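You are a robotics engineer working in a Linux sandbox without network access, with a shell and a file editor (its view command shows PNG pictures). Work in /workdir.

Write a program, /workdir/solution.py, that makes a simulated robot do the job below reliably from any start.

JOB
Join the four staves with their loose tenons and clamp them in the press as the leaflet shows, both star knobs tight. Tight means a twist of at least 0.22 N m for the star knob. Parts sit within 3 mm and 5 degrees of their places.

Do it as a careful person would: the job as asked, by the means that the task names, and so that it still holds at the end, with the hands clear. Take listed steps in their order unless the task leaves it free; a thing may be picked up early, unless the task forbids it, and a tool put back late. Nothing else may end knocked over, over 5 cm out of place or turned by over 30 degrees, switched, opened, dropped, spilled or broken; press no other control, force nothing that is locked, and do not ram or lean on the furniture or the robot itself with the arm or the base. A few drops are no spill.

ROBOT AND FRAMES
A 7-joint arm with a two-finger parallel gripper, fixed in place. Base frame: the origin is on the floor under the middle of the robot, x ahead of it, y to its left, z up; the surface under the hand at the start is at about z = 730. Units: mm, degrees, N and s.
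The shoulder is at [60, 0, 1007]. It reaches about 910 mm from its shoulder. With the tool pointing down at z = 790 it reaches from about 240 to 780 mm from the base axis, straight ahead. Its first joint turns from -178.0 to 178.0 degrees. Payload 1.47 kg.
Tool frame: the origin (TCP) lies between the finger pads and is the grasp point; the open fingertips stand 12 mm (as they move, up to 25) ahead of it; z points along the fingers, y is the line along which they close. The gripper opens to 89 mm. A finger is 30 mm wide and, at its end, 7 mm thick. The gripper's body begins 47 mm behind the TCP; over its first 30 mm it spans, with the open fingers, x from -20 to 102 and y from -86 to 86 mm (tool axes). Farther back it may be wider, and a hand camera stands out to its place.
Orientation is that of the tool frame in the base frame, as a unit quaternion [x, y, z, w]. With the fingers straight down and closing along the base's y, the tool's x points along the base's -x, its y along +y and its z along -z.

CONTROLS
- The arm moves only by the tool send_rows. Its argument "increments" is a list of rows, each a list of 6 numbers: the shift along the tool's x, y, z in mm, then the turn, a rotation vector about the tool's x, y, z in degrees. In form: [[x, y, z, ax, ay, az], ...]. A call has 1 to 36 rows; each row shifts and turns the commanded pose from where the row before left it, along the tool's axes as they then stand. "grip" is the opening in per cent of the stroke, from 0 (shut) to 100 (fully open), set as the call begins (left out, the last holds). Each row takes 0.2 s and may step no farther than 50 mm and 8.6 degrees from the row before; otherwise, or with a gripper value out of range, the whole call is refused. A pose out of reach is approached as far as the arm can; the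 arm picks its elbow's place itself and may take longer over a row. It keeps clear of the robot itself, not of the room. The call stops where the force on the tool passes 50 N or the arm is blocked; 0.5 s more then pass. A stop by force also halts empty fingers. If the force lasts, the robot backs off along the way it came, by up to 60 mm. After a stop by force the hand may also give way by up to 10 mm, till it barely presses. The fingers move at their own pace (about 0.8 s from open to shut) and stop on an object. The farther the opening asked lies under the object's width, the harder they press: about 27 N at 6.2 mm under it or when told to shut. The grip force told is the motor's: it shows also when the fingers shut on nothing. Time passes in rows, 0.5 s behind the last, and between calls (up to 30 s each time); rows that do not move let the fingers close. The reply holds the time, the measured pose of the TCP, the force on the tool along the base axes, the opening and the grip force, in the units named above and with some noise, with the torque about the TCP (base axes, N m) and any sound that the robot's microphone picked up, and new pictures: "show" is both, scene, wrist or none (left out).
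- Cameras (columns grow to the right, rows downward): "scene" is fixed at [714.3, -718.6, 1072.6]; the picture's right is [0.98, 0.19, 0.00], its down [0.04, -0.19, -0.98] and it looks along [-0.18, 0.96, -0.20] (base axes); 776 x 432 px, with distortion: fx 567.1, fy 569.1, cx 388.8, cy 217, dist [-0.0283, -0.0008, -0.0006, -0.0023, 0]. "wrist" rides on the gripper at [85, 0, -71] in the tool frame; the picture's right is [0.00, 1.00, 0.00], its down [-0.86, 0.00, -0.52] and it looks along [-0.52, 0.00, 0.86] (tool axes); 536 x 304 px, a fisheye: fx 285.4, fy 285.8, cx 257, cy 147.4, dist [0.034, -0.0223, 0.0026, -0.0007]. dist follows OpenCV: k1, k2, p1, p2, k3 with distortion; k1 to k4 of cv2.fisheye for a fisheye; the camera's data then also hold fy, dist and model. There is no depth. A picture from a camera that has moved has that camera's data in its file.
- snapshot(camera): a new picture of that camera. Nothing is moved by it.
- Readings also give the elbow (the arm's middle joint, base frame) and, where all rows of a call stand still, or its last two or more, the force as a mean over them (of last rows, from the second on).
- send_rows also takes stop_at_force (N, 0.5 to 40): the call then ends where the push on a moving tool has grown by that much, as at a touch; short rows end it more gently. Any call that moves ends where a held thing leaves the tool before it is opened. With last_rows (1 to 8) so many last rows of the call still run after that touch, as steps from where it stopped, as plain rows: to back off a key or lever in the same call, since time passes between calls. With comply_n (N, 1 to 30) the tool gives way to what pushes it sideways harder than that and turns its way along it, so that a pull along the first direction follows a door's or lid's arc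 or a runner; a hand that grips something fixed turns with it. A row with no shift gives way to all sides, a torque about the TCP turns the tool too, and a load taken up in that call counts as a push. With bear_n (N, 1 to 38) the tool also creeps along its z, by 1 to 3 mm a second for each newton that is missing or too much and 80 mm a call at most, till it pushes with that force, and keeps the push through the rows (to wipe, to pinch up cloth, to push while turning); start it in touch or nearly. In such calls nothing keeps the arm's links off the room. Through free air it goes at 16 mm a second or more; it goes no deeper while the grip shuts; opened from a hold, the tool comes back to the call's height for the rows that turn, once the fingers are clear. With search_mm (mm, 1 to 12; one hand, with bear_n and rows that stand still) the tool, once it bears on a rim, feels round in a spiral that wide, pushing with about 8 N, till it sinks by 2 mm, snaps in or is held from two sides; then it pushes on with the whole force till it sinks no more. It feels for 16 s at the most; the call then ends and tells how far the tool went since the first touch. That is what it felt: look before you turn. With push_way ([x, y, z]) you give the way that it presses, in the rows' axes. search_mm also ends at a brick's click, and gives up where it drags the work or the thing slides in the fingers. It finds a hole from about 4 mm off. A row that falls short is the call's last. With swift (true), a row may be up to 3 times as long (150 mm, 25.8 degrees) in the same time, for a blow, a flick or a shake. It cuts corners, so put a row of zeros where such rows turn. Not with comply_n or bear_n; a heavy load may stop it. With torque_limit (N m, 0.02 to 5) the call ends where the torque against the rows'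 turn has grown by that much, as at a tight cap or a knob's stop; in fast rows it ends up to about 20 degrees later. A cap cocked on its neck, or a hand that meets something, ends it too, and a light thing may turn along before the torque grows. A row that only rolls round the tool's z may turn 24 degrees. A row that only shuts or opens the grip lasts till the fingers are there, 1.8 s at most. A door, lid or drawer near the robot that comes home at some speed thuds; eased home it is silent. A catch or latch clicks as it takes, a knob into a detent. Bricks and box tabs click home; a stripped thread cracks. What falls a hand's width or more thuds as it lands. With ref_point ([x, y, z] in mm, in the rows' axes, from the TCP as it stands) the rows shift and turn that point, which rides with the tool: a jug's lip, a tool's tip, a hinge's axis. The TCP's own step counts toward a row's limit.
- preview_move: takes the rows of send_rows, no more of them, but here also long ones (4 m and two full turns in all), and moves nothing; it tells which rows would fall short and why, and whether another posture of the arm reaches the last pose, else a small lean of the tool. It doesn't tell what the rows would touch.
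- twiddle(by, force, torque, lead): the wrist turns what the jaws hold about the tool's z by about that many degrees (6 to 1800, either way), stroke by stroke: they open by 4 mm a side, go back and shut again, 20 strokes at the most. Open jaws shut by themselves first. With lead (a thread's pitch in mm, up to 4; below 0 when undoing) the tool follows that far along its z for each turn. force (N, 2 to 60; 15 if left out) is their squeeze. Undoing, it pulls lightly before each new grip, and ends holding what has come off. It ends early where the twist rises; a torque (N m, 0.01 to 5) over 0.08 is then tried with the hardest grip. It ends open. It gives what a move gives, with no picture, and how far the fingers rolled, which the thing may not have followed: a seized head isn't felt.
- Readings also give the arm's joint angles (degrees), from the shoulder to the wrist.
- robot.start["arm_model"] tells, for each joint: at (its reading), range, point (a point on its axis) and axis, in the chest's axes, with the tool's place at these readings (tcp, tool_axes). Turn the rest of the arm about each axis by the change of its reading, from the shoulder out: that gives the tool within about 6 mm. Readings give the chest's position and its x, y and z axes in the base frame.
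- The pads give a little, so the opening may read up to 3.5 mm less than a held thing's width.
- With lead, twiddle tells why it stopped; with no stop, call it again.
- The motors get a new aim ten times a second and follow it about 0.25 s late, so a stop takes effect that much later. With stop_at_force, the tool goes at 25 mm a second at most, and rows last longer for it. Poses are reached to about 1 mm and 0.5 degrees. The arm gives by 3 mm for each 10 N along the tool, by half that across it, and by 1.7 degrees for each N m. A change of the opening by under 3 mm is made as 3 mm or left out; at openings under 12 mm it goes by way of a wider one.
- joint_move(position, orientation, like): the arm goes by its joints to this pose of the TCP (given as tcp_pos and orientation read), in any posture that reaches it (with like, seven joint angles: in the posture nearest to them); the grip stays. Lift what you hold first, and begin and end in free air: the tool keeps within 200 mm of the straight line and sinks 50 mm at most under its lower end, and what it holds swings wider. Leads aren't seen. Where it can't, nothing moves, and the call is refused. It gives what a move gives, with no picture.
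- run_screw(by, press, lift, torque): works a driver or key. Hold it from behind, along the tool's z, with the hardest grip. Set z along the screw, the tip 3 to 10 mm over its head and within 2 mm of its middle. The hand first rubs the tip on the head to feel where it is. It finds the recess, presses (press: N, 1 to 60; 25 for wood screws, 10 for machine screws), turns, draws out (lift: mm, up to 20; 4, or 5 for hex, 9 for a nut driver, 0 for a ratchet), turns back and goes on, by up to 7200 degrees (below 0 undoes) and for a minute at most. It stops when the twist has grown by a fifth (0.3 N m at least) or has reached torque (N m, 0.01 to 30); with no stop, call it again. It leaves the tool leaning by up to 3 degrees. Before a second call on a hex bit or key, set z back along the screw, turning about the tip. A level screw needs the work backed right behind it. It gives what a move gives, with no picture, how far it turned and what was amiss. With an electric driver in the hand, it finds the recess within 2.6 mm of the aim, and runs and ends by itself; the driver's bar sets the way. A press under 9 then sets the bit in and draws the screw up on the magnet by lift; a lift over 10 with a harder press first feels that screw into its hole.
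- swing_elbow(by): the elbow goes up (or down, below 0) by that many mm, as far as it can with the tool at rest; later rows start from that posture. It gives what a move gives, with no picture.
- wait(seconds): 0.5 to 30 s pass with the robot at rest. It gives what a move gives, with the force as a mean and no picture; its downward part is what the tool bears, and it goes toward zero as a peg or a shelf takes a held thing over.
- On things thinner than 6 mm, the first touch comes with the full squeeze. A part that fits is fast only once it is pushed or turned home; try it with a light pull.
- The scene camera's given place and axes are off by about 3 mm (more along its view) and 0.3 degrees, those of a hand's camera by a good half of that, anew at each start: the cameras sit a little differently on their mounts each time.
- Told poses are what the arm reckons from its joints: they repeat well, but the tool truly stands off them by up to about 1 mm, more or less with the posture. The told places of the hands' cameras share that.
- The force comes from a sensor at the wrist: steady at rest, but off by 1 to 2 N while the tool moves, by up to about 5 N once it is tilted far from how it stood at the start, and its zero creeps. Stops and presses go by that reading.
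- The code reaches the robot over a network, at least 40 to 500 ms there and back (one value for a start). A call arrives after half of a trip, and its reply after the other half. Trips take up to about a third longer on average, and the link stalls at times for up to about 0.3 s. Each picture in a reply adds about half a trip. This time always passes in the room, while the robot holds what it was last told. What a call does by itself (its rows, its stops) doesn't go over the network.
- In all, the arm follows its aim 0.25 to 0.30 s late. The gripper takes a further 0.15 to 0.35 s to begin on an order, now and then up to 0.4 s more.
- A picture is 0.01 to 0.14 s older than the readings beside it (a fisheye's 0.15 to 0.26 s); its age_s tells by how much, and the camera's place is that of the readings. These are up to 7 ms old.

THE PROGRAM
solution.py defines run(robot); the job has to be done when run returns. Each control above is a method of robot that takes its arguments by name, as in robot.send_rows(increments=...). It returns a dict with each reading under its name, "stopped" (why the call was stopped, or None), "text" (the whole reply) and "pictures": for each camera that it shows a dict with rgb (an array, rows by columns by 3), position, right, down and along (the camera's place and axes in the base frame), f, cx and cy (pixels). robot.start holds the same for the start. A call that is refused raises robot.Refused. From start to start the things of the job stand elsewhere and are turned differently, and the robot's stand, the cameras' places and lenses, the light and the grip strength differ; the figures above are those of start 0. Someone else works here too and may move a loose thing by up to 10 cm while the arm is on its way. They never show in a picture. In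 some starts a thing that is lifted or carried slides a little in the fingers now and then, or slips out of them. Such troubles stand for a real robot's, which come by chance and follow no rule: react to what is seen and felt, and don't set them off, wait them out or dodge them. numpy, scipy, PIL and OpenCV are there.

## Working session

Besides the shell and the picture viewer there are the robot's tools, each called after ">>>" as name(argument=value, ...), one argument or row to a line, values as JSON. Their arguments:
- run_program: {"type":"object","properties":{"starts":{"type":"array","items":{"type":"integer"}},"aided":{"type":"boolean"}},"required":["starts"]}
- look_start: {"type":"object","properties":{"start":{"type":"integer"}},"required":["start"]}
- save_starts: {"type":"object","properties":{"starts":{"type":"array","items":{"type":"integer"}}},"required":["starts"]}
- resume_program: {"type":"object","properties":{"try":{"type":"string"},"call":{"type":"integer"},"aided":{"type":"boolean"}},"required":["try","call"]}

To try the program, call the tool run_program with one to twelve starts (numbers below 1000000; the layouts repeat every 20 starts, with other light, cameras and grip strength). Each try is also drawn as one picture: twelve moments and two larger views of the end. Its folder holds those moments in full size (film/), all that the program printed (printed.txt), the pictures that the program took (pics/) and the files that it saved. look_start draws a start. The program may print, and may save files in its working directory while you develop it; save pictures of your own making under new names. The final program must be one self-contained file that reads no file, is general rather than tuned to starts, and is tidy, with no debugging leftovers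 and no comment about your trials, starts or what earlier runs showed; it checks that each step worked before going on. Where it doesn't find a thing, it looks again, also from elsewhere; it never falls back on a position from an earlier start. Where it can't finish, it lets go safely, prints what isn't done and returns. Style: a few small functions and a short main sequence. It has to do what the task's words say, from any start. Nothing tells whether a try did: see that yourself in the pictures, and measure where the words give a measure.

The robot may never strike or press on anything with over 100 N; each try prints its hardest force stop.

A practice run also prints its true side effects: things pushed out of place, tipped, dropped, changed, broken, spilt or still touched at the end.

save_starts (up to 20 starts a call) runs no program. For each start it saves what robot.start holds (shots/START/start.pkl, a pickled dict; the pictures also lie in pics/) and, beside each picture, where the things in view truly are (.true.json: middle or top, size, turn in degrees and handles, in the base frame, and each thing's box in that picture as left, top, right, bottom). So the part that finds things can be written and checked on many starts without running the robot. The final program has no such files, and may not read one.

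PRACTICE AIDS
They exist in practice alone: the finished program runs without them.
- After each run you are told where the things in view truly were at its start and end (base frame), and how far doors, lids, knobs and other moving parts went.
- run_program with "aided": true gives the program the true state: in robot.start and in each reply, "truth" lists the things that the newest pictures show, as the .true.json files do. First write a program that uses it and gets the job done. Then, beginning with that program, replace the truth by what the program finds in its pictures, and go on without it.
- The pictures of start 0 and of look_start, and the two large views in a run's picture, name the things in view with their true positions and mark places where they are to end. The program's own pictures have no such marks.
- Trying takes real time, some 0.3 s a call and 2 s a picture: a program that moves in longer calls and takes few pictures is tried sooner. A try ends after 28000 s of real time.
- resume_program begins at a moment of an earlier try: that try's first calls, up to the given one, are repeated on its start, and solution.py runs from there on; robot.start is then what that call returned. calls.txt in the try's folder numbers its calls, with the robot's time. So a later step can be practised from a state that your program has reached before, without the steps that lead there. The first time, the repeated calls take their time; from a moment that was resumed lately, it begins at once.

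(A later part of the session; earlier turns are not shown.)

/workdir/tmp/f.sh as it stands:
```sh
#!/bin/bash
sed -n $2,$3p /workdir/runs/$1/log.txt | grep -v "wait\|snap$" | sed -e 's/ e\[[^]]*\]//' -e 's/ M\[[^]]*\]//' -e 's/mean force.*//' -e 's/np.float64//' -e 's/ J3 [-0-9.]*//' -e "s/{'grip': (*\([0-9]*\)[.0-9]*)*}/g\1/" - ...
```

View /workdir/tmp/a.png

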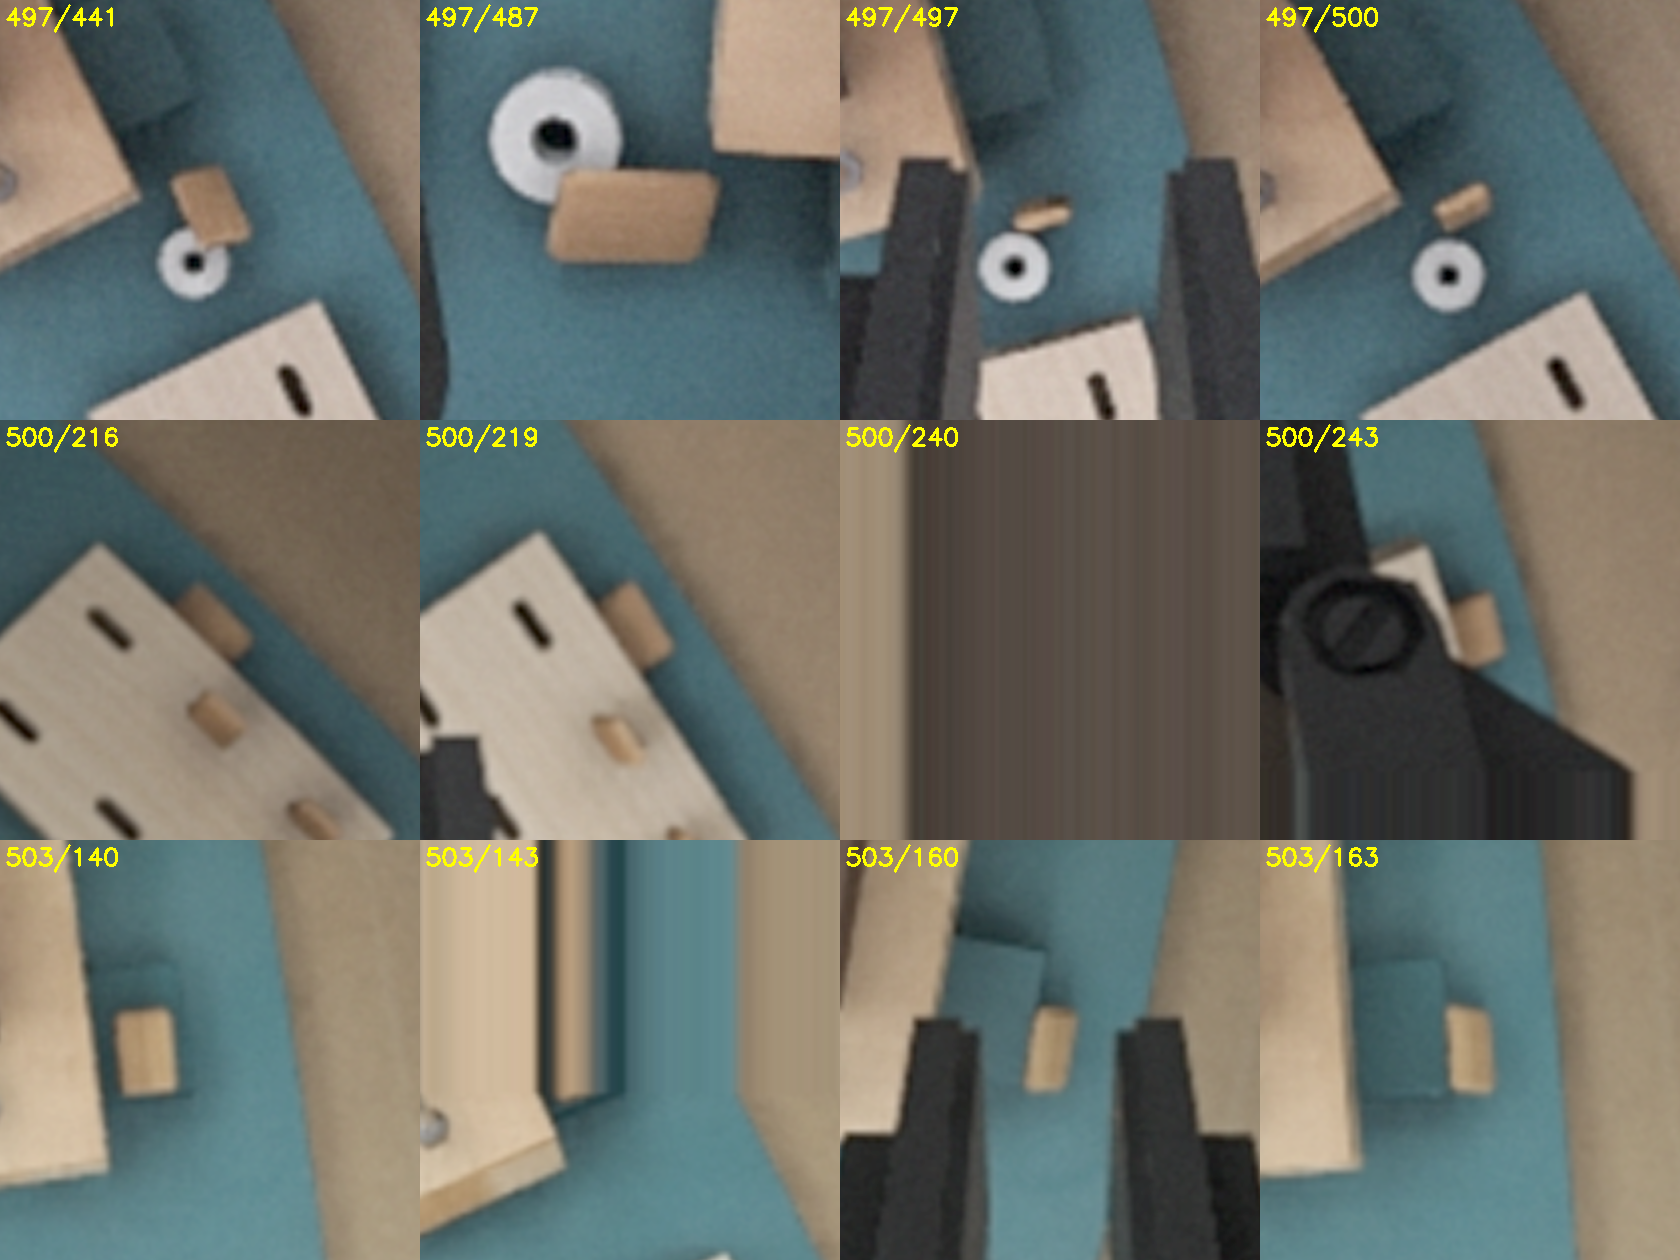

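```bash
cd /workdir; tmp/f.sh 034_start503 180 240 150 | grep -v "^ [0-9]* join"; echo; tmp/f.sh 034_start504 455 492 150 | grep -v "^ [0-9]* join"; grep -n "passed\|50 N\|backed\|blocked" runs/034_start50{2,7}/log.txt | cut -c1-330
```

```text
 136 send1 g15 [553.3 -47.5 977.2] F[-0.3 -0.5 -0.2] op13.9 J7 -108 
 137 send8 [553.4 -47.1 1050.8] F[-0.2 -0.5 -0.1] op13.9 J7 -107.8 
> locate block @call 137
refit: block met 0.92 [539.8 -104.8 757.5] y-90 t0 moved [-0.1 -0.3 0. -0.1] T[540 -105 749] y-90 t0 d(local)[0.2 0.2 0. ]
> locate tenon @call 143
find: tenon met 0.77 [564. 55.4 755.4] y-1.5 t90 T[564 71 755] y177 t90 d(local)[-0.4 -0.4 -0.6]
easiest_grasp: None
easiest_grasp: None
easiest_grasp: None
> drag_clear tenon @call 149
 151 send8 g0 [572.6 75.2 873.5] F[-0.3 -0.5 0] op0.0/22 J7 -21.3 
 152 send23 f5 [573.1 75.2 789.8] F[-0.2 -0.6 0.2] op0 J7 -21 
 153 send10 f2.5 [573 75.3 782.7] F[-0.4 -0.6 0.4] op0 J7 -20.9 STOP8
 154 send14 {'bear_n': 4} [599.5 75.5 780.5] F[1.8 -0.7 2.4] op0 J7 -21.3 
 155 send12 [598.2 76.4 1049.7] F[0.1 -0.7 -0.2] op0 J7 -21.5 
 156 send2 [599.3 75.1 1049.5] F[-0.1 -0.7 0.1] op0 J7 -21.7 
 157 send1 g15 [599.3 75.2 1049.5] F[-0.3 -0.7 0] op13.9 J7 -21.7 
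> locate tenon @call 157
refit: tenon met 0.42 [589.5 54.3 755.4] y-3 t90 moved [0.5 -0. 1.1 0. ] T[587 70 749] y-180 t90 d(local)[-3.3 -6.4 -0.5]
find: tenon met 0.82 [584.6 54.8 743.4] y-1 t90 T[587 70 749] y-180 t90 d(local)[2.1 5.6 -0.2]
easiest_grasp: None
easiest_grasp: None
easiest_grasp: None
> drag_clear tenon @call 163
PRINT the hand cannot get at the tenon
> locate tenon @call 163
refit: tenon met 0.42 [584.4 54.2 743.4] y-0.9 t90 moved [-0.2 0. 0.6 0. ] T[587 70 749] y-180 t90 d(local)[2.3 5.6 -0.9]
find: tenon met 0.78 [589. 54.5 743.4] y-1.1 t90 T[587 70 749] y-180 t90 d(local)[-2.3 5.6 -0.5]
easiest_grasp: None
easiest_grasp: None
easiest_grasp: None
> drag_clear tenon @call 169
PRINT the hand cannot get at the tenon
> locate block @call 169

 345 send1 g0 [332.9 608.7 779.7] F[0 0.5 -0.5] op17.9/28 J7 -67.6 
 346 send4 [333 608.8 799.7] F[0.3 0.3 -1.5] op17.9 J7 -67.6 
 347 send12 [316.7 572.8 1065] F[0.1 0.2 -1.3] op17.9 J7 -68.2 
DROP carry cherry 0.61
 349 send2 [433.4 436.8 1065.3] F[0.1 0.7 -1.6] op17.9 J7 -91.5 
 350 send7 g35 [432.7 425.9 1105.8] F[0.3 0.8 -0.8] op32.4 J7 -92 
 351 send1 g0 [432.7 425.9 1105.9] F[0.4 0.8 -0.8] op0.0/21 J7 -92 
PRINT the cherry slipped out of the fingers
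 352 send1 g15 [432.7 425.9 1105.9] F[0.2 0.7 -0.7] op14 J7 -92 
> locate cherry @call 352
find: cherry met 0.60 [462.2 539. 749.6] y-44.8 t90 T[475 554 747] y-45 t118 d(local)[-1.5 -2.6 -1.7]
darkness_of_holes: -0.05
darkness_of_holes: -0.06
easiest_grasp: None
easiest_grasp: None
easiest_grasp: None
easiest_grasp: None
easiest_grasp: None
> drag_clear cherry @call 364
PRINT the hand cannot get at the cherry
> locate cherry @call 364
runs/034_start502/log.txt:725:  536 send9 {'stop_at_force': 2.5} t950 [181.1, 452.6, 767.2] e[-0.   0.2  4.3] F[-0.1, -0.2, 0.0] M[0.04, -0.03, 0.01] op30.0 J3 0.7 J7 40.9 stopped in row 7: the force on the tool passed its limit at 50 N (the readings are from after the stop); the commanded pose is now the measured one stops so f
runs/034_start502/log.txt:726:  537 send1 {'grip': 49.438202247191015} t951 [181.1, 452.8, 767.2] e[0.  0.2 0. ] F[-0.2, -0.2, 0.0] M[0.03, -0.05, 0.01] op43.9 J3 0.8 J7 40.8  mean force: [-0.23, -0.12, 0.04] stops so far: 1, the hardest at 50 N
runs/034_start502/log.txt:727:  538 send5  t953 [179.0, 450.4, 852.7] e[ 0.3 -0.   0.7] F[-0.3, -0.1, -0.1] M[0.01, -0.07, 0.0] op43.9 J3 3.3 J7 37.3  stops so far: 1, the hardest at 50 N
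runs/034_start502/log.txt:728:  539 send8  t955 [179.4, 449.9, 1052.7] e[ 0.4 -0.5  0.9] F[-0.1, -0.1, -0.1] M[0.02, -0.05, 0.0] op43.9 J3 5.5 J7 32.6  stops so far: 1, the hardest at 50 N
runs/034_start502/log.txt:730:  540 join  t959 [154.0, 452.8, 1054.5] e[-0.   0.1  0.3] F[0.5, -0.1, -0.2] M[0.01, 0.06, 0.01] op43.9 J3 -3.5 J7 -110.2  stops so far: 1, the hardest at 50 N
runs/034_start502/log.txt:731:  541 wait  t960 [153.8, 452.9, 1054.5] e[-0.2  0.2  0.3] F[0.5, -0.2, -0.2] M[0.03, 0.07, 0.0] op43.9 J3 -3.5 J7 -110.1  mean force: [0.42, -0.14, -0.19] stops so far: 1, the hardest at 50 N
runs/034_start502/log.txt:733:  543 join  t962 [283.7, 404.9, 1054.6] e[-1.   0.9  0.4] F[0.4, -0.2, -0.1] M[0.03, 0.06, 0.01] op43.9 J3 -10.6 J7 -109.9  stops so far: 1, the hardest at 50 N
runs/034_start502/log.txt:734:  544 wait  t963 [283.8, 404.8, 1054.5] e[-0.9  0.8  0.3] F[0.4, -0.2, -0.1] M[0.02, 0.06, 0.01] op43.9 J3 -10.6 J7 -109.9  mean force: [0.46, -0.25, -0.1] stops so far: 1, the hardest at 50 N
runs/034_start502/log.txt:739:  546 join  t983 [193.8, 442.5, 1053.3] e[0.1 0.2 0. ] F[0.4, -0.3, 0.0] M[0.03, 0.04, 0.03] op43.9 J3 0.6 J7 -100.9  stops so far: 1, the hardest at 50 N
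runs/034_start502/log.txt:740:  547 send8 {'grip': np.float64(47.19101123595506)} t985 [193.9, 442.6, 859.0] e[ 0.2  0.3 -0.3] F[0.3, -0.4, 0.1] M[0.03, 0.03, 0.01] op40.8 J3 3.5 J7 -127.9  stops so far: 1, the hardest at 50 N
runs/034_start502/log.txt:741:  548 wait  t986 [193.9, 442.6, 859.3] e[ 0.2  0.3 -0. ] F[0.2, -0.4, 0.1] M[0.01, 0.02, 0.01] op40.8 J3 3.5 J7 -127.9  mean force: [0.26, -0.36, 0.11] stops so far: 1, the hardest at 50 N
runs/034_start502/log.txt:746:  550 send4  t988 [193.6, 442.9, 798.8] e[-0.1  0.1 -0.5] F[0.3, -0.3, 0.0] M[0.02, 0.03, 0.02] op40.8 J3 4.9 J7 -138.1  mean force: [0.41, -0.13, -0.31] stops so far: 1, the hardest at 50 N
runs/034_start502/log.txt:747:  551 send8 {'stop_at_force': 5} t990 [194.3, 442.4, 775.8] e[ 0.6 -0.4  0.5] F[0.4, -0.1, 0.0] M[0.01, 0.05, 0.05] op40.8 J3 5.5 J7 -141.9  stops so far: 1, the hardest at 50 N
runs/034_start502/log.txt:748:  552 send10 {'stop_at_force': 2.5} t992 [194.4, 442.9, 768.0] e[0.7 0.1 4.7] F[0.3, -0.2, 0.3] M[0.0, 0.06, 0.05] op41.2 J3 5.7 J7 -143.1 stopped in row 8: the force on the tool changed by as much as was asked; the commanded pose now lies on the row's line, as far along as the tool got stops so far
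runs/034_start502/log.txt:749:  553 send1 {'grip': 0.0} t994 [194.0, 442.7, 768.8] e[-0.4 -0.2  0.8] F[0.8, -0.4, 2.4] M[0.0, 0.04, 0.04] op20.0/24 J3 5.7 J7 -143.0  mean force: [0.47, -0.58, 1.59] stops so far: 1, the hardest at 50 N
runs/034_start502/log.txt:750:  554 send4  t995 [193.9, 442.4, 789.0] e[-0.1 -0.3  0.2] F[0.3, -0.1, 0.0] M[0.0, 0.02, 0.04] op20.0 J3 5.6 J7 -139.7  stops so far: 1, the hardest at 50 N
runs/034_start502/log.txt:751:  555 send12  t998 [194.9, 442.4, 1054.1] e[1.  0.  0.1] F[0.5, -0.2, -0.2] M[0.03, 0.06, 0.04] op20.0 J3 4.4 J7 -101.4  stops so far: 1, the hardest at 50 N
runs/034_start502/log.txt:753:  556 join  t1001 [163.4, 435.1, 1057.6] e[-0.4 -0.  -0. ] F[-0.3, -0.2, 0.0] M[0.04, -0.07, 0.02] op20.0 J3 1.4 J7 -108.4  stops so far: 1, the hardest at 50 N
runs/034_start502/log.txt:754:  557 send9  t1004 [163.9, 435.4, 830.9] e[ 0.1  0.3 -0.5] F[-0.5, -0.2, 0.0] M[0.03, -0.08, 0.0] op20.0 J3 12.3 J7 -44.1  stops so far: 1, the hardest at 50 N
runs/034_start502/log.txt:755:  558 send15 {'stop_at_force': 5} t1007 [164.2, 435.3, 777.5] e[0.4 0.2 0.1] F[-0.4, -0.3, 0.0] M[0.05, -0.08, 0.02] op20.0 J3 13.4 J7 -31.4  stops so far: 1, the hardest at 50 N
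runs/034_start502/log.txt:756:  559 send10 {'stop_at_force': 2.5} t1010 [164.9, 435.6, 772.1] e[1.1 0.5 6.7] F[-0.5, -0.3, 0.3] M[0.04, -0.08, 0.02] op20.0 J3 13.5 J7 -30.2 stopped in row 7: the force on the tool changed by as much as was asked; the commanded pose now lies on the row's line, as far along as the tool got stops so
runs/034_start502/log.txt:757:  560 send1 {'grip': 38.20224719101124} t1011 [163.8, 435.4, 772.0] e[-1.1 -0.2 -0.1] F[-0.4, -0.3, 0.2] M[0.04, -0.06, 0.02] op33.5 J3 13.6 J7 -30.2  mean force: [-0.41, -0.33, 0.25] stops so far: 1, the hardest at 50 N
runs/034_start502/log.txt:758:  561 send5  t1012 [150.1, 422.8, 849.7] e[-1.2 -0.1  0. ] F[-0.6, -0.3, -0.1] M[0.06, -0.09, 0.0] op33.5 J3 14.4 J7 -49.3  stops so far: 1, the hardest at 50 N
runs/034_start502/log.txt:759:  562 send8  t1015 [148.4, 422.4, 1057.2] e[-1.7 -0.4 -0.3] F[-0.6, -0.3, 0.3] M[0.03, -0.08, -0.01] op33.5 J3 4.7 J7 -108.5  stops so far: 1, the hardest at 50 N
runs/034_start502/log.txt:760:  563 send2  t1016 [150.1, 423.1, 1057.4] e[ 0.   0.3 -0.1] F[-0.6, -0.3, -0.1] M[0.06, -0.1, 0.0] op33.5 J3 4.5 J7 -108.6  stops so far: 1, the hardest at 50 N
runs/034_start502/log.txt:762:  564 join  t1018 [143.5, 462.3, 1054.3] e[0.3 0.1 0.1] F[0.4, -0.4, -0.2] M[0.05, 0.07, -0.02] op33.5 J3 -2.0 J7 -110.0  stops so far: 1, the hardest at 50 N
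runs/034_start502/log.txt:763:  565 wait  t1019 [143.7, 462.0, 1054.1] e[ 0.5 -0.2 -0.1] F[0.4, -0.4, -0.2] M[0.04, 0.06, -0.02] op33.5 J3 -2.0 J7 -110.0  mean force: [0.38, -0.39, -0.21] stops so far: 1, the hardest at 50 N
runs/034_start502/log.txt:765:  567 join  t1021 [274.1, 417.7, 1054.0] e[-1.1  0.3 -0.2] F[0.3, -0.3, -0.2] M[0.04, 0.04, 0.0] op33.5 J3 -9.0 J7 -110.1  stops so far: 1, the hardest at 50 N
runs/034_start502/log.txt:766:  568 wait  t1022 [274.2, 417.6, 1053.9] e[-1.   0.2 -0.3] F[0.3, -0.3, -0.2] M[0.04, 0.04, 0.0] op33.5 J3 -9.0 J7 -110.1  mean force: [0.26, -0.27, -0.24] stops so far: 1, the hardest at 50 N
runs/034_start502/log.txt:770:  570 join  t1029 [182.4, 452.8, 1049.9] e[ 0.   0.2 -0.1] F[0.0, -0.2, -0.1] M[0.04, -0.03, 0.0] op33.5 J3 9.2 J7 116.4  stops so far: 1, the hardest at 50 N
runs/034_start502/log.txt:771:  571 send8 {'grip': np.float64(31.46067415730337)} t1031 [182.5, 452.2, 872.9] e[ 0.1 -0.4  0.2] F[-0.3, -0.1, -0.4] M[0.02, -0.05, 0.0] op27.6 J3 10.7 J7 117.9  stops so far: 1, the hardest at 50 N
runs/034_start502/log.txt:772:  572 wait  t1032 [182.5, 452.3, 873.2] e[ 0.1 -0.3  0.5] F[-0.3, -0.1, -0.3] M[0.02, -0.05, 0.0] op27.6 J3 10.7 J7 117.9  mean force: [-0.26, -0.18, -0.34] stops so far: 1, the hardest at 50 N
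runs/034_start502/log.txt:775:  574 send4  t1034 [183.2, 452.4, 812.7] e[0.5 0.1 0. ] F[-0.2, -0.1, -0.1] M[0.02, -0.05, 0.0] op27.6 J3 10.2 J7 121.2  mean force: [-0.1, 0.05, -0.54] stops so far: 1, the hardest at 50 N
runs/034_start502/log.txt:776:  575 send8 {'stop_at_force': 8} t1036 [183.3, 452.3, 782.9] e[ 0.6 -0.   0.2] F[-0.3, -0.3, -0.2] M[0.04, -0.06, 0.0] op27.6 J3 9.7 J7 122.2  stops so far: 1, the hardest at 50 N
runs/034_start502/log.txt:777:  576 send1 {'grip': 0.0} t1037 [183.3, 452.3, 783.0] e[ 0.6 -0.   0.3] F[-0.4, -0.2, -0.1] M[0.02, -0.08, 0.01] op6.0/23 J3 9.7 J7 122.2  mean force: [-0.41, -0.19, -0.17] stops so far: 1, the hardest at 50 N
runs/034_start502/log.txt:778:  577 send4  t1039 [183.8, 452.4, 803.0] e[0.5 0.1 0. ] F[-0.2, -0.2, -0.6] M[0.02, -0.04, 0.0] op6.0 J3 10.1 J7 121.5  stops so far: 1, the hardest at 50 N
runs/034_start502/log.txt:779:  578 send12  t1042 [183.9, 452.4, 1067.7] e[ 0.1  0.  -0.2] F[-0.3, -0.3, -0.1] M[0.04, -0.06, 0.0] op6.0 J3 12.6 J7 117.9  stops so far: 1, the hardest at 50 N
runs/034_start502/log.txt:780:  579 join  t1044 [428.0, 173.8, 1068.3] e[-0.4  0.8  0.5] F[-0.3, -0.2, -0.1] M[0.02, -0.06, 0.01] op6.0 J3 0.9 J7 70.0  stops so far: 1, the hardest at 50 N
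runs/034_start502/log.txt:781:  580 wait  t1045 [428.0, 173.8, 1068.3] e[-0.4  0.8  0.5] F[-0.2, -0.1, -0.3] M[0.02, -0.05, 0.0] op6.0 J3 0.9 J7 70.0  mean force: [-0.3, -0.13, -0.22] stops so far: 1, the hardest at 50 N
runs/034_start502/log.txt:784:  582 join  t1051 [526.9, 258.7, 1067.4] e[ 0.4  0.3 -0.4] F[-0.3, -0.2, -0.3] M[0.03, -0.07, 0.0] op6.0 J3 2.8 J7 -105.4  stops so far: 1, the hardest at 50 N
runs/034_start502/log.txt:785:  583 send5  t1052 [526.0, 258.2, 969.5] e[-0.5 -0.2 -0.5] F[-0.2, -0.2, -0.2] M[0.03, -0.05, 0.0] op6.0 J3 3.3 J7 -105.3  stops so far: 1, the hardest at 50 N
runs/034_start502/log.txt:786:  584 wait  t1054 [526.1, 258.2, 969.9] e[-0.4 -0.2 -0.1] F[-0.3, -0.2, -0.2] M[0.02, -0.05, 0.0] op6.0 J3 3.3 J7 -105.3  mean force: [-0.27, -0.12, -0.24] stops so far: 1, the hardest at 50 N
runs/034_start502/log.txt:790:  586 send16  t1058 [531.0, 263.1, 937.4] e[0.1 0.8 0.4] F[-0.1, -0.3, -0.2] M[0.04, -0.04, 0.0] op6.0 J3 3.5 J7 -104.9  stops so far: 1, the hardest at 50 N
runs/034_start502/log.txt:791:  587 send16 {'stop_at_force': 2.5} t1060 [531.3, 263.3, 925.0] e[ 0.4  1.  10. ] F[-0.3, -0.4, 0.5] M[0.03, -0.05, 0.01] op6.0 J3 3.6 J7 -104.8 stopped in row 11: the force on the tool changed by as much as was asked; the commanded pose now lies on the row's line, as far along as the tool got stops
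runs/034_start502/log.txt:793:  588 send6  t1062 [526.3, 257.9, 930.3] e[-0.4 -0.2  0.3] F[-0.3, -0.4, -0.2] M[0.05, -0.06, 0.0] op6.0 J3 3.6 J7 -105.1  stops so far: 1, the hardest at 50 N
runs/034_start502/log.txt:794:  589 send9 {'stop_at_force': 2.5} t1065 [526.9, 257.7, 917.7] e[ 0.2 -0.4 -0.3] F[-0.2, -0.3, 0.0] M[0.05, -0.05, 0.0] op6.0 J3 3.7 J7 -105.1  stops so far: 1, the hardest at 50 N
runs/034_start502/log.txt:796:  590 send6 {'stop_at_force': 5} t1067 [526.9, 257.9, 909.5] e[0.  0.2 0.5] F[0.1, -0.3, 0.4] M[0.06, -0.03, 0.0] op6.0 J3 3.7 J7 -105.1  stops so far: 1, the hardest at 50 N
runs/034_start502/log.txt:797:  591 send1 {'grip': 22.471910112359552} t1068 [526.7, 257.7, 908.8] e[-0.2  0.  -0.2] F[-0.2, -0.2, -0.1] M[0.03, -0.04, 0.01] op20.0 J3 3.7 J7 -105.1  mean force: [-0.2, -0.28, 0.24] stops so far: 1, the hardest at 50 N
runs/034_start502/log.txt:798:  592 send5  t1070 [526.6, 257.3, 994.6] e[-0.1 -0.4  0.8] F[-0.1, -0.3, -0.3] M[0.06, -0.03, 0.01] op20.0 J3 4.3 J7 -105.3  stops so far: 1, the hardest at 50 N
runs/034_start502/log.txt:799:  593 wait  t1071 [526.3, 257.0, 994.1] e[-0.4 -0.7  0.3] F[0.0, -0.2, -0.4] M[0.04, -0.01, 0.01] op20.0 J3 4.3 J7 -105.3  mean force: [0.01, -0.16, -0.28] stops so far: 1, the hardest at 50 N
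runs/034_start502/log.txt:801:  595 send8  t1073 [525.9, 255.7, 1054.1] e[-0.4 -1.3  0. ] F[-0.1, -0.3, -0.4] M[0.05, -0.03, 0.0] op20.0 J3 4.6 J7 -105.4  mean force: [-0.12, -0.27, -0.12] stops so far: 1, the hardest at 50 N
runs/034_start502/log.txt:805:  596 join  t1074 [524.6, 68.7, 1054.1] e[-0.3  0.2 -0.1] F[0.2, -0.5, -0.6] M[0.09, 0.03, 0.02] op20.0 J3 -9.5 J7 -110.3  stops so far: 1, the hardest at 50 N
runs/034_start502/log.txt:806:  597 wait  t1076 [524.7, 68.7, 1054.1] e[-0.2  0.2 -0.1] F[0.0, -0.4, -0.3] M[0.07, 0.0, 0.02] op20.0 J3 -9.5 J7 -110.3  mean force: [-0.01, -0.35, -0.25] stops so far: 1, the hardest at 50 N
runs/034_start502/log.txt:808:  599 join  t1078 [525.0, -70.3, 1054.4] e[0.5 0.7 0.2] F[-0.2, -0.4, -0.2] M[0.08, -0.03, 0.01] op20.0 J3 -17.8 J7 -110.5  stops so far: 1, the hardest at 50 N
runs/034_start502/log.txt:809:  600 wait  t1079 [525.0, -70.5, 1054.3] e[0.5 0.5 0.1] F[-0.1, -0.4, -0.3] M[0.08, -0.03, 0.02] op20.0 J3 -17.8 J7 -110.5  mean force: [-0.17, -0.43, -0.24] stops so far: 1, the hardest at 50 N
runs/034_start502/log.txt:814:  602 join  t1086 [528.7, 28.3, 1050.0] e[ 0.4 -0.2 -0. ] F[-0.3, -0.4, -0.3] M[0.06, -0.06, 0.01] op20.0 J3 -2.8 J7 168.7  stops so far: 1, the hardest at 50 N
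runs/034_start502/log.txt:815:  603 send8 {'grip': np.float64(44.943820224719104)} t1089 [527.6, 28.2, 870.6] e[-0.7 -0.3 -0.5] F[-0.1, -0.2, -0.1] M[0.04, -0.03, 0.01] op40.0 J3 -2.6 J7 168.3  stops so far: 1, the hardest at 50 N
runs/034_start502/log.txt:816:  604 wait  t1090 [527.9, 28.6, 871.2] e[-0.4  0.1  0.1] F[-0.1, -0.3, -0.3] M[0.05, -0.02, 0.01] op40.0 J3 -2.6 J7 168.3  mean force: [-0.12, -0.26, -0.25] stops so far: 1, the hardest at 50 N
< truncated lines 115-320 >
... -110.4  mean force: [-0.21, 0.43, -0.19] stops so far: 1, the hardest at 50 N
runs/034_start507/log.txt:950:  707 join  t1227 [293.1, 407.5, 1050.0] e[ 0.2 -0.2 -0. ] F[-0.1, 0.4, -0.2] M[-0.06, -0.03, 0.01] op55.0 J3 14.0 J7 149.1  stops so far: 1, the hardest at 50 N
runs/034_start507/log.txt:951:  708 send8 {'grip': np.float64(66.29213483146067)} t1229 [292.9, 407.2, 861.9] e[ 0.  -0.5 -0.2] F[-0.1, 0.6, 0.0] M[-0.09, -0.02, 0.01] op59.2 J3 14.8 J7 151.6  stops so far: 1, the hardest at 50 N
runs/034_start507/log.txt:952:  709 wait  t1230 [292.9, 407.2, 862.2] e[ 0.  -0.5  0.1] F[-0.2, 0.4, 0.0] M[-0.06, -0.03, 0.01] op59.2 J3 14.8 J7 151.6  mean force: [-0.23, 0.56, 0.0] stops so far: 1, the hardest at 50 N
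runs/034_start507/log.txt:957:  711 send4  t1232 [292.1, 408.6, 802.7] e[-0.5  0.6  0.6] F[-0.3, 0.5, 0.0] M[-0.07, -0.04, 0.02] op59.2 J3 13.9 J7 154.0  mean force: [-0.04, 0.74, -0.42] stops so far: 1, the hardest at 50 N
runs/034_start507/log.txt:958:  712 send8 {'stop_at_force': 8} t1234 [292.4, 408.2, 772.1] e[-0.2  0.2  0. ] F[-0.3, 0.6, -0.1] M[-0.09, -0.04, 0.01] op59.2 J3 12.8 J7 155.3  stops so far: 1, the hardest at 50 N
runs/034_start507/log.txt:959:  713 send1 {'grip': 0.0} t1237 [292.4, 408.2, 772.3] e[-0.2  0.2  0.2] F[-0.2, 0.5, -0.2] M[-0.07, -0.04, 0.01] op37.8/28 J3 12.8 J7 155.1  mean force: [-0.26, 0.62, -0.08] stops so far: 1, the hardest at 50 N
runs/034_start507/log.txt:960:  714 send4  t1238 [292.5, 408.5, 792.8] e[0.1 0.3 0.5] F[-0.4, 0.3, -0.5] M[-0.05, -0.06, 0.01] op37.8 J3 13.5 J7 154.1  stops so far: 1, the hardest at 50 N
runs/034_start507/log.txt:961:  715 send12  t1241 [292.2, 408.0, 1057.7] e[-0.3 -0.5  0.4] F[-0.3, 0.4, -0.2] M[-0.06, -0.06, 0.01] op37.8 J3 15.5 J7 148.9  stops so far: 1, the hardest at 50 N
runs/034_start507/log.txt:962:  716 join  t1243 [324.7, 70.0, 1057.5] e[ 0.1 -0.1  0.2] F[-0.2, 0.6, -0.2] M[-0.08, -0.03, 0.0] op37.8 J3 1.1 J7 104.0  stops so far: 1, the hardest at 50 N
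runs/034_start507/log.txt:963:  717 wait  t1244 [324.7, 70.0, 1057.4] e[ 0.1 -0.1  0.1] F[-0.1, 0.7, -0.3] M[-0.1, -0.02, 0.01] op37.8 J3 1.1 J7 104.0  mean force: [-0.14, 0.61, -0.26] stops so far: 1, the hardest at 50 N
runs/034_start507/log.txt:966:  719 join  t1248 [454.4, 278.9, 1057.5] e[-0.4  0.4  0.2] F[-0.4, 0.4, -0.3] M[-0.06, -0.06, 0.0] op37.8 J3 2.2 J7 -54.7  stops so far: 1, the hardest at 50 N
runs/034_start507/log.txt:967:  720 send5  t1250 [454.6, 278.9, 1052.1] e[-0.2  0.4 -0.2] F[-0.3, 0.3, -0.3] M[-0.04, -0.04, 0.01] op37.8 J3 2.2 J7 -54.6  stops so far: 1, the hardest at 50 N
runs/034_start507/log.txt:968:  721 wait  t1251 [454.6, 278.9, 1052.3] e[-0.2  0.4  0. ] F[-0.3, 0.4, -0.4] M[-0.06, -0.05, 0.0] op37.8 J3 2.2 J7 -54.6  mean force: [-0.27, 0.35, -0.35] stops so far: 1, the hardest at 50 N
runs/034_start507/log.txt:972:  723 send19  t1255 [461.7, 278.8, 1011.1] e[ 0.4  0.7 -0.7] F[-0.4, 0.5, -0.2] M[-0.07, -0.06, 0.01] op37.8 J3 2.1 J7 -55.0  stops so far: 1, the hardest at 50 N
runs/034_start507/log.txt:973:  724 send16 {'stop_at_force': 2.5} t1258 [461.6, 278.8, 998.7] e[0.3 0.7 8.9] F[-0.5, 0.4, 0.1] M[-0.08, -0.05, 0.01] op37.8 J3 2.2 J7 -55.0 stopped in row 11: the force on the tool changed by as much as was asked; the commanded pose now lies on the row's line, as far along as the tool got stops so
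runs/034_start507/log.txt:975:  725 send6  t1260 [454.8, 278.3, 1003.5] e[-0.5  0.2 -0.2] F[-0.2, 0.4, -0.4] M[-0.06, -0.03, 0.01] op37.8 J3 2.5 J7 -54.6  stops so far: 1, the hardest at 50 N
runs/034_start507/log.txt:976:  726 send9 {'stop_at_force': 2.5} t1262 [455.2, 278.2, 998.4] e[-0.1  0.1  6.7] F[-0.5, 0.1, -0.1] M[-0.09, -0.03, 0.01] op37.8 J3 2.5 J7 -54.6 stopped in row 6: the force on the tool changed by as much as was asked; the commanded pose now lies on the row's line, as far along as the tool got stops 
runs/034_start507/log.txt:978:  727 send5  t1263 [454.8, 279.7, 1003.9] e[-0.5  0.4  0.2] F[0.0, 0.5, -0.3] M[-0.06, -0.01, 0.0] op37.8 J3 2.6 J7 -54.5  stops so far: 1, the hardest at 50 N
runs/034_start507/log.txt:979:  728 send10 {'stop_at_force': 2.5} t1265 [455.0, 279.9, 998.9] e[-0.3  0.6  7.2] F[-0.4, 0.2, 0.4] M[-0.07, -0.01, 0.01] op37.8 J3 2.7 J7 -54.5 stopped in row 7: the force on the tool changed by as much as was asked; the commanded pose now lies on the row's line, as far along as the tool got stops 
runs/034_start507/log.txt:981:  729 send4  t1267 [454.5, 277.4, 1003.5] e[ 0.1 -0.7 -0.2] F[-0.2, 0.5, -0.4] M[-0.07, -0.03, 0.01] op37.8 J3 2.6 J7 -55.2  stops so far: 1, the hardest at 50 N
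runs/034_start507/log.txt:982:  730 send10 {'stop_at_force': 2.5} t1270 [454.6, 277.5, 991.2] e[ 0.2 -0.6 -0.5] F[-0.2, 0.6, 0.0] M[-0.06, -0.02, -0.02] op37.8 J3 2.7 J7 -55.2 stopped in row 10: the force on the tool changed by as much as was asked; the commanded pose now lies on the row's line, as far along as the tool got stop
runs/034_start507/log.txt:984:  731 send1 {'grip': 58.20224719101124} t1271 [454.6, 277.5, 991.3] e[0.  0.  0.1] F[-0.3, 0.5, -0.1] M[-0.07, -0.04, 0.02] op51.2 J3 2.7 J7 -55.1  mean force: [-0.18, 0.5, -0.14] stops so far: 1, the hardest at 50 N
runs/034_start507/log.txt:985:  732 send5  t1272 [454.1, 277.2, 1076.1] e[-0.5 -0.3 -0.2] F[-0.2, 0.4, -0.1] M[-0.06, -0.02, 0.01] op51.5 J3 3.0 J7 -55.2  stops so far: 1, the hardest at 50 N
runs/034_start507/log.txt:986:  733 wait  t1273 [454.2, 277.2, 1075.8] e[-0.4 -0.3 -0.5] F[-0.3, 0.4, -0.1] M[-0.05, -0.04, 0.01] op51.5 J3 3.0 J7 -55.2  mean force: [-0.24, 0.37, -0.15] stops so far: 1, the hardest at 50 N
runs/034_start507/log.txt:993:  735 join  t1276 [356.8, -184.7, 1054.2] e[-0.1  0.1  0. ] F[-0.4, 0.6, -0.1] M[-0.07, -0.05, -0.04] op51.2 J3 0.9 J7 -114.3  stops so far: 1, the hardest at 50 N
runs/034_start507/log.txt:994:  736 wait  t1277 [357.1, -184.6, 1054.2] e[0.2 0.2 0. ] F[-0.3, 0.6, -0.1] M[-0.06, -0.05, -0.04] op51.2 J3 0.9 J7 -114.2  mean force: [-0.26, 0.58, -0.12] stops so far: 1, the hardest at 50 N
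runs/034_start507/log.txt:996:  738 join  t1279 [261.4, -285.3, 1054.1] e[-0.   0.6 -0.1] F[-0.4, 0.5, 0.1] M[-0.07, -0.05, -0.04] op51.5 J3 -3.3 J7 -113.1  stops so far: 1, the hardest at 50 N
runs/034_start507/log.txt:997:  739 wait  t1280 [261.5, -285.3, 1054.0] e[ 0.1  0.6 -0.2] F[-0.5, 0.6, -0.1] M[-0.07, -0.07, -0.05] op51.5 J3 -3.3 J7 -113.1  mean force: [-0.33, 0.61, -0.04] stops so far: 1, the hardest at 50 N
runs/034_start507/log.txt:1001:  741 join  t1289 [334.0, -216.3, 1050.1] e[0.6 0.4 0.1] F[-0.4, 0.1, -0.2] M[-0.01, -0.07, 0.01] op51.5 J3 1.2 J7 162.6  stops so far: 1, the hardest at 50 N
runs/034_start507/log.txt:1002:  742 send8 {'grip': np.float64(66.29213483146067)} t1292 [333.3, -216.5, 862.4] e[-0.1  0.2  0.3] F[-0.3, 0.3, -0.1] M[-0.04, -0.05, 0.01] op59.5 J3 1.8 J7 162.5  stops so far: 1, the hardest at 50 N
runs/034_start507/log.txt:1003:  743 wait  t1293 [333.3, -216.5, 862.4] e[-0.1  0.2  0.3] F[-0.4, 0.3, -0.1] M[-0.04, -0.06, 0.01] op59.5 J3 1.8 J7 162.5  mean force: [-0.32, 0.36, -0.19] stops so far: 1, the hardest at 50 N
runs/034_start507/log.txt:1008:  745 send4  t1294 [334.8, -217.7, 802.3] e[-0.2  0.1  0.2] F[-0.5, 0.3, -0.1] M[-0.04, -0.06, 0.01] op59.5 J3 1.9 J7 163.3  mean force: [-0.03, 0.11, -0.58] stops so far: 1, the hardest at 50 N
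runs/034_start507/log.txt:1009:  746 send8 {'stop_at_force': 8} t1296 [335.0, -217.5, 772.0] e[ 0.   0.3 -0.1] F[-0.5, 0.2, -0.2] M[-0.03, -0.07, 0.01] op59.5 J3 1.7 J7 163.5  stops so far: 1, the hardest at 50 N
runs/034_start507/log.txt:1010:  747 send1 {'grip': 0.0} t1298 [335.0, -217.5, 772.1] e[0.  0.3 0. ] F[-0.4, 0.3, -0.1] M[-0.03, -0.06, 0.01] op37.1/28 J3 1.8 J7 163.5  mean force: [-0.39, 0.31, -0.11] stops so far: 1, the hardest at 50 N
runs/034_start507/log.txt:1011:  748 send4  t1300 [335.3, -217.4, 792.2] e[0.3 0.1 0.1] F[-0.4, 0.4, -0.3] M[-0.05, -0.06, 0.01] op37.1 J3 1.6 J7 163.4  stops so far: 1, the hardest at 50 N
runs/034_start507/log.txt:1012:  749 send12  t1303 [336.1, -217.7, 1057.3] e[ 0.8 -0.3  0.2] F[-0.2, 0.4, -0.4] M[-0.05, -0.03, 0.01] op37.1 J3 1.5 J7 163.1  stops so far: 1, the hardest at 50 N
runs/034_start507/log.txt:1016:  750 join  t1308 [294.4, 404.0, 1057.3] e[-0.2  0.8  0.2] F[-0.4, 0.3, -0.3] M[-0.04, -0.06, 0.0] op37.1 J3 11.3 J7 -30.3  stops so far: 1, the hardest at 50 N
runs/034_start507/log.txt:1017:  751 send9  t1310 [294.2, 403.8, 831.6] e[-0.4  0.6 -0.5] F[-0.2, 0.3, -0.6] M[-0.05, -0.03, 0.01] op37.1 J3 12.4 J7 -27.1  stops so far: 1, the hardest at 50 N
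runs/034_start507/log.txt:1018:  752 send15 {'stop_at_force': 5} t1314 [294.2, 403.7, 777.6] e[-0.4  0.5 -0.5] F[-0.1, 0.3, -0.4] M[-0.04, -0.01, 0.01] op37.1 J3 11.5 J7 -24.9  stops so far: 1, the hardest at 50 N
runs/034_start507/log.txt:1019:  753 send10 {'stop_at_force': 2.5} t1316 [294.5, 404.1, 772.0] e[-0.1  0.9  5.9] F[-0.3, 0.2, 0.1] M[-0.04, -0.05, 0.01] op37.1 J3 11.3 J7 -24.7 stopped in row 7: the force on the tool changed by as much as was asked; the commanded pose now lies on the row's line, as far along as the tool got stop
runs/034_start507/log.txt:1020:  754 send1 {'grip': 57.41573033707865} t1317 [294.5, 404.1, 772.0] e[0. 0. 0.] F[-0.3, 0.3, -0.2] M[-0.05, -0.05, 0.01] op51.2 J3 11.3 J7 -24.7  mean force: [-0.27, 0.32, -0.19] stops so far: 1, the hardest at 50 N
runs/034_start507/log.txt:1021:  755 send5  t1318 [294.6, 403.4, 857.3] e[ 0.1 -0.8  0.3] F[-0.3, 0.3, -0.4] M[-0.04, -0.04, 0.01] op51.2 J3 13.6 J7 -27.8  stops so far: 1, the hardest at 50 N
runs/034_start507/log.txt:1022:  756 send8  t1321 [294.4, 402.3, 1050.3] e[-0.2 -1.1  0.2] F[-0.3, 0.3, -0.3] M[-0.04, -0.04, 0.0] op51.2 J3 14.5 J7 -30.5  stops so far: 1, the hardest at 50 N
runs/034_start507/log.txt:1024:  757 join  t1323 [259.2, 421.5, 1053.7] e[ 0.  -0.2 -0.5] F[0.0, 0.2, -0.4] M[-0.01, 0.02, 0.02] op51.2 J3 9.9 J7 -109.8  stops so far: 1, the hardest at 50 N
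runs/034_start507/log.txt:1025:  758 wait  t1324 [258.9, 421.7, 1053.7] e[-0.3  0.  -0.5] F[-0.1, 0.1, -0.3] M[0.0, 0.01, 0.02] op51.2 J3 9.9 J7 -109.8  mean force: [-0.11, 0.2, -0.34] stops so far: 1, the hardest at 50 N
runs/034_start507/log.txt:1027:  760 join  t1326 [374.6, 345.3, 1054.3] e[-0.4  1.4  0.1] F[-0.2, 0.3, -0.4] M[-0.01, 0.0, 0.02] op51.2 J3 1.9 J7 -109.7  stops so far: 1, the hardest at 50 N
runs/034_start507/log.txt:1028:  761 wait  t1327 [374.5, 345.2, 1054.3] e[-0.5  1.3  0.1] F[-0.2, 0.2, -0.3] M[-0.01, -0.02, 0.01] op51.2 J3 1.9 J7 -109.7  mean force: [-0.24, 0.24, -0.34] stops so far: 1, the hardest at 50 N
runs/034_start507/log.txt:1032:  763 join  t1336 [295.0, 406.6, 1050.2] e[0.1 0.5 0.2] F[-0.3, 0.3, -0.3] M[-0.05, -0.05, 0.01] op51.2 J3 18.7 J7 149.8  stops so far: 1, the hardest at 50 N
runs/034_start507/log.txt:1033:  764 send8 {'grip': np.float64(66.29213483146067)} t1338 [294.8, 406.2, 862.0] e[-0.1  0.1 -0.1] F[-0.2, 0.4, -0.3] M[-0.06, -0.03, 0.01] op59.2 J3 19.3 J7 153.2  stops so far: 1, the hardest at 50 N
runs/034_start507/log.txt:1034:  765 wait  t1339 [294.8, 406.1, 862.3] e[-0.1  0.   0.2] F[-0.4, 0.3, -0.3] M[-0.05, -0.07, 0.01] op59.2 J3 19.3 J7 153.2  mean force: [-0.33, 0.28, -0.25] stops so far: 1, the hardest at 50 N
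runs/034_start507/log.txt:1039:  767 send4  t1341 [294.6, 405.8, 801.9] e[ 0.2 -0.6 -0.2] F[-0.3, 0.5, -0.4] M[-0.07, -0.05, 0.01] op59.2 J3 17.9 J7 155.6  mean force: [-0.11, 0.62, -0.4] stops so far: 1, the hardest at 50 N
runs/034_start507/log.txt:1040:  768 send8 {'stop_at_force': 8} t1343 [294.6, 406.4, 772.4] e[ 0.2 -0.   0.3] F[-0.4, 0.3, -0.1] M[-0.05, -0.05, 0.01] op59.2 J3 16.5 J7 157.3  stops so far: 1, the hardest at 50 N
runs/034_start507/log.txt:1041:  769 send1 {'grip': 0.0} t1345 [294.6, 406.3, 772.3] e[ 0.2 -0.1  0.2] F[-0.2, 0.3, 0.2] M[-0.06, -0.04, 0.01] op37.1/28 J3 16.5 J7 157.3  mean force: [-0.21, 0.34, 0.0] stops so far: 1, the hardest at 50 N
runs/034_start507/log.txt:1042:  770 send4  t1346 [294.7, 406.3, 792.4] e[0.1 0.  0.1] F[-0.3, 0.2, -0.5] M[-0.03, -0.05, 0.01] op37.1 J3 17.3 J7 156.1  stops so far: 1, the hardest at 50 N
runs/034_start507/log.txt:1043:  771 send12  t1349 [294.3, 406.0, 1057.0] e[-0.4 -0.3 -0.3] F[-0.1, 0.3, -0.5] M[-0.04, -0.01, 0.01] op37.1 J3 19.5 J7 149.2  stops so far: 1, the hardest at 50 N
runs/034_start507/log.txt:1044:  772 join  t1351 [324.7, 69.8, 1057.5] e[-0.4 -0.6  0.2] F[0.0, 0.9, -0.3] M[-0.13, 0.01, 0.01] op37.1 J3 1.0 J7 104.2  stops so far: 1, the hardest at 50 N
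runs/034_start507/log.txt:1045:  773 wait  t1352 [325.3, 70.4, 1057.3] e[ 0.2  0.  -0. ] F[-0.2, 0.4, -0.3] M[-0.06, -0.03, 0.01] op37.1 J3 0.9 J7 104.0  mean force: [-0.17, 0.38, -0.35] stops so far: 1, the hardest at 50 N
runs/034_start507/log.txt:1048:  775 join  t1357 [454.9, 3.2, 1057.5] e[0.  0.2 0.2] F[-0.3, 0.3, -0.5] M[-0.05, -0.03, 0.01] op37.1 J3 -1.0 J7 -89.3  stops so far: 1, the hardest at 50 N
runs/034_start507/log.txt:1049:  776 send5  t1358 [454.8, 2.9, 1051.6] e[-0.1 -0.1 -0.7] F[-0.3, 0.3, -0.3] M[-0.04, -0.04, 0.01] op37.1 J3 -1.1 J7 -89.2  stops so far: 1, the hardest at 50 N
runs/034_start507/log.txt:1050:  777 wait  t1360 [454.9, 2.9, 1051.8] e[ 0.  -0.1 -0.5] F[-0.2, 0.3, -0.5] M[-0.04, -0.03, 0.01] op37.1 J3 -1.1 J7 -89.2  mean force: [-0.35, 0.33, -0.37] stops so far: 1, the hardest at 50 N
runs/034_start507/log.txt:1054:  779 send19  t1364 [461.7, 3.2, 1010.7] e[ 0.4  0.5 -1. ] F[-0.4, 0.2, -0.4] M[-0.03, -0.05, 0.01] op37.1 J3 -1.3 J7 -89.7  stops so far: 1, the hardest at 50 N
runs/034_start507/log.txt:1055:  780 send16 {'stop_at_force': 2.5} t1367 [462.1, 2.9, 999.0] e[0.8 0.2 9.3] F[-0.1, 0.4, 0.4] M[-0.05, 0.02, 0.01] op37.1 J3 -1.3 J7 -89.7 stopped in row 11: the force on the tool changed by as much as was asked; the commanded pose now lies on the row's line, as far along as the tool got stops so 
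runs/034_start507/log.txt:1057:  781 send6  t1368 [455.6, 2.1, 1003.7] e[ 0.3 -0.6 -0.3] F[-0.1, 0.3, -0.5] M[-0.04, -0.02, 0.01] op37.1 J3 -1.4 J7 -89.7  stops so far: 1, the hardest at 50 N
runs/034_start507/log.txt:1058:  782 send10 {'stop_at_force': 2.5} t1371 [455.3, 2.3, 992.2] e[ 0.  -0.4  0.2] F[0.0, -0.2, -0.5] M[-0.07, -0.02, 0.01] op37.1 J3 -1.4 J7 -89.7  stops so far: 1, the hardest at 50 N
runs/034_start507/log.txt:1060:  783 send1 {'grip': 57.41573033707865} t1373 [455.3, 2.3, 992.3] e[ 0.  -0.4  0.3] F[-0.3, 0.3, -0.2] M[-0.05, -0.04, 0.01] op51.2 J3 -1.3 J7 -89.2  mean force: [-0.22, 0.09, -0.28] stops so far: 1, the hardest at 50 N
runs/034_start507/log.txt:1061:  784 send5  t1374 [454.3, 2.5, 1077.4] e[-0.9  0.2  0.1] F[-0.2, 0.4, -0.3] M[-0.05, -0.02, 0.01] op51.2 J3 -1.5 J7 -89.2  stops so far: 1, the hardest at 50 N
runs/034_start507/log.txt:1062:  785 wait  t1375 [454.4, 2.4, 1077.3] e[-0.8  0.1  0. ] F[-0.3, 0.3, -0.3] M[-0.05, -0.04, 0.0] op51.2 J3 -1.5 J7 -89.2  mean force: [-0.27, 0.3, -0.28] stops so far: 1, the hardest at 50 N
```

```bash
cd /workdir; sed -i 's/ *stops so far.*$//' runs/034_start50[27]/log.txt; tmp/f.sh 034_start502 703 728 140; n=$(grep -n "passed its limit" runs/034_start507/log.txt | head -1 | cut -d: -f1); tmp/f.sh 034_start507 $((n-22)) $((n+2)) 140; grep -l "passed its limit" runs/03[12]_*/log.txt runs/02[1256]_*/log.txt
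```

```text
find: tenon met 0.88 [641.2 234.2 743.2] y141.9 t90 T[633 223 743] y141 t90 d(local)[-0.4 -0.2 1.1]
easiest_grasp: None
easiest_grasp: None
easiest_grasp: cost 2 face [0. 1. -0.] lean 8 at [0.9 0. 21.4] open 52
 523 join [632.9 222.6 1051.5] F[0 0.2 -0.2] op14 J7 -123 
 524 send8 g58 [632.3 222.5 856.6] F[0.2 -0.1 -0.1] op52 J7 -126.7 
refit: tenon met 0.56 [642.7 234.1 743.2] y141 t90 moved [-1.2 -0. 0.8 0. ] T[633 223 743] y141 t90 d(local)[0.5 -0.2 0.3]
find: tenon met 0.74 [643.8 233.1 743.2] y139.5 t90 T[633 223 743] y141 t90 d(local)[1.6 -0.2 0.3]
refit: tenon met 0.61 [643.6 233.4 743.2] y140.9 t90 moved [-1.2 -0. -0. 0. ] T[633 223 743] y141 t90 d(local)[1.7 -0.2 0.3]
 527 send4 [634 222.3 797.2] F[-0.1 -0.2 -0.2] op52 J7 -126.6 
 528 send7 f5 [634.5 222.2 773.5] F[0.2 -0.1 -0.1] op52 J7 -126.8 
 529 send10 f2.5 [634.6 222.6 764.8] F[-0.1 -0.2 0.6] op52 J7 -126.9 STOP9
 530 send1 g0 [635.3 222.7 767.2] F[0.7 0.1 3.4] op30.0/24 J7 -126.8 
 531 send5 [634.9 221.3 787.5] F[0 -0.2 -0.1] op30 J7 -126.5 
 532 send12 [634.8 220 1053.4] F[0.3 -0.3 -0.1] op30 J7 -121.5 
> set_aside @call 532
 533 join [180.8 452.5 1054.2] F[-0.1 -0.3 -0.1] op30 J7 32.4 
 534 send9 [181.2 452 828.6] F[-0.2 -0.4 0.1] op30 J7 37.7 
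 535 send15 f5 [181.5 452.8 775.1] F[-0.1 -0.3 -0.1] op30 J7 40.4 
 536 send9 f2.5 [181.1 452.6 767.2] F[-0.1 -0.2 0] op30 J7 40.9 stopped in row 7: the force on the tool passed its limit at 50 N (the readin
 537 send1 g49 [181.1 452.8 767.2] F[-0.2 -0.2 0] op43.9 J7 40.8 
 538 send5 [179 450.4 852.7] F[-0.3 -0.1 -0.1] op43.9 J7 37.3
 539 send8 [179.4 449.9 1052.7] F[-0.1 -0.1 -0.1] op43.9 J7 32.6
==== assemble (Step(part='knob' landmark='press' x=-138 z=201 depth=7.5),) @call 675
> locate knob @call 675
 676 join [372.5 -106 1054.5] F[-0.1 0.2 0.1] op37.1 J7 -114.7 
 679 join [300.9 -225.5 1054.4] F[-0.2 0.5 0] op37.1 J7 -114 
find: knob met 0.64 [221.9 -78.5 751.6] y170 t46.8 T[226 -85 744] y89 t45 d(local)[0.5 0.2 0.8]
easiest_grasp: None
easiest_grasp: cost 52.2 face [0. 0. 1.] lean 65 at [11.9 0. 13.1] open 64
682 joint_move EXC it found no way there; nothing moved
 683 join [248.4 -89.7 1054.3] F[0.1 0.4 -0.1] op37.1 J7 -156.1 
 684 send2 [221.4 -77.2 1053.2] F[0.1 0.3 -0.1] op37.1 J7 -154.7 
 685 send8 g71 [221.6 -76.7 858.7] F[0.1 0.3 0] op64 J7 -155.1 
refit: knob met 0.73 [222.3 -80.3 748.4] y168.6 t46 moved [1.4 -0. -3.4 -1.7] T[226 -85 744] y89 t45 d(local)[-0.9 0.5 4.2]
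refit: knob met 0.26 [222.1 -79.5 750.6] y-174.9 t45 moved [0.4 0.2 -1.3 -4.8] T[226 -85 744] y89 t45 d(local)[0.2 0.3 2.1]
refit: knob met 0.72 [222.2 -80.3 748.5] y168.2 t46.1 moved [1.3 0.5 -3.3 17.8] T[226 -85 744] y89 t45 d(local)[-0.8 0.5 4.1]
 688 send4 [221.1 -79.6 796.5] F[-0.3 0.4 0] op64 J7 -160.8 
 689 send7 f8 [221.1 -79.8 765.8] F[-0.2 0.4 -0.1] op64 J7 -163.1 
 690 send1 g0 [222.8 -81.1 770.6] F[0.6 -0.8 1] op41.6/27 J7 -163.7 stopped in row 1: the force on the tool passed its limit at 50 N (the re
 691 send4 [223.1 -79.8 788.1] F[0 0.4 -0.5] op41.6 J7 -161.6
 692 send12 [225.9 -78.1 1067.4] F[0 0.6 -0.3] op41.6 J7 -153.7
runs/022_start411/log.txt
runs/025_start431/log.txt
runs/026_start458/log.txt
```

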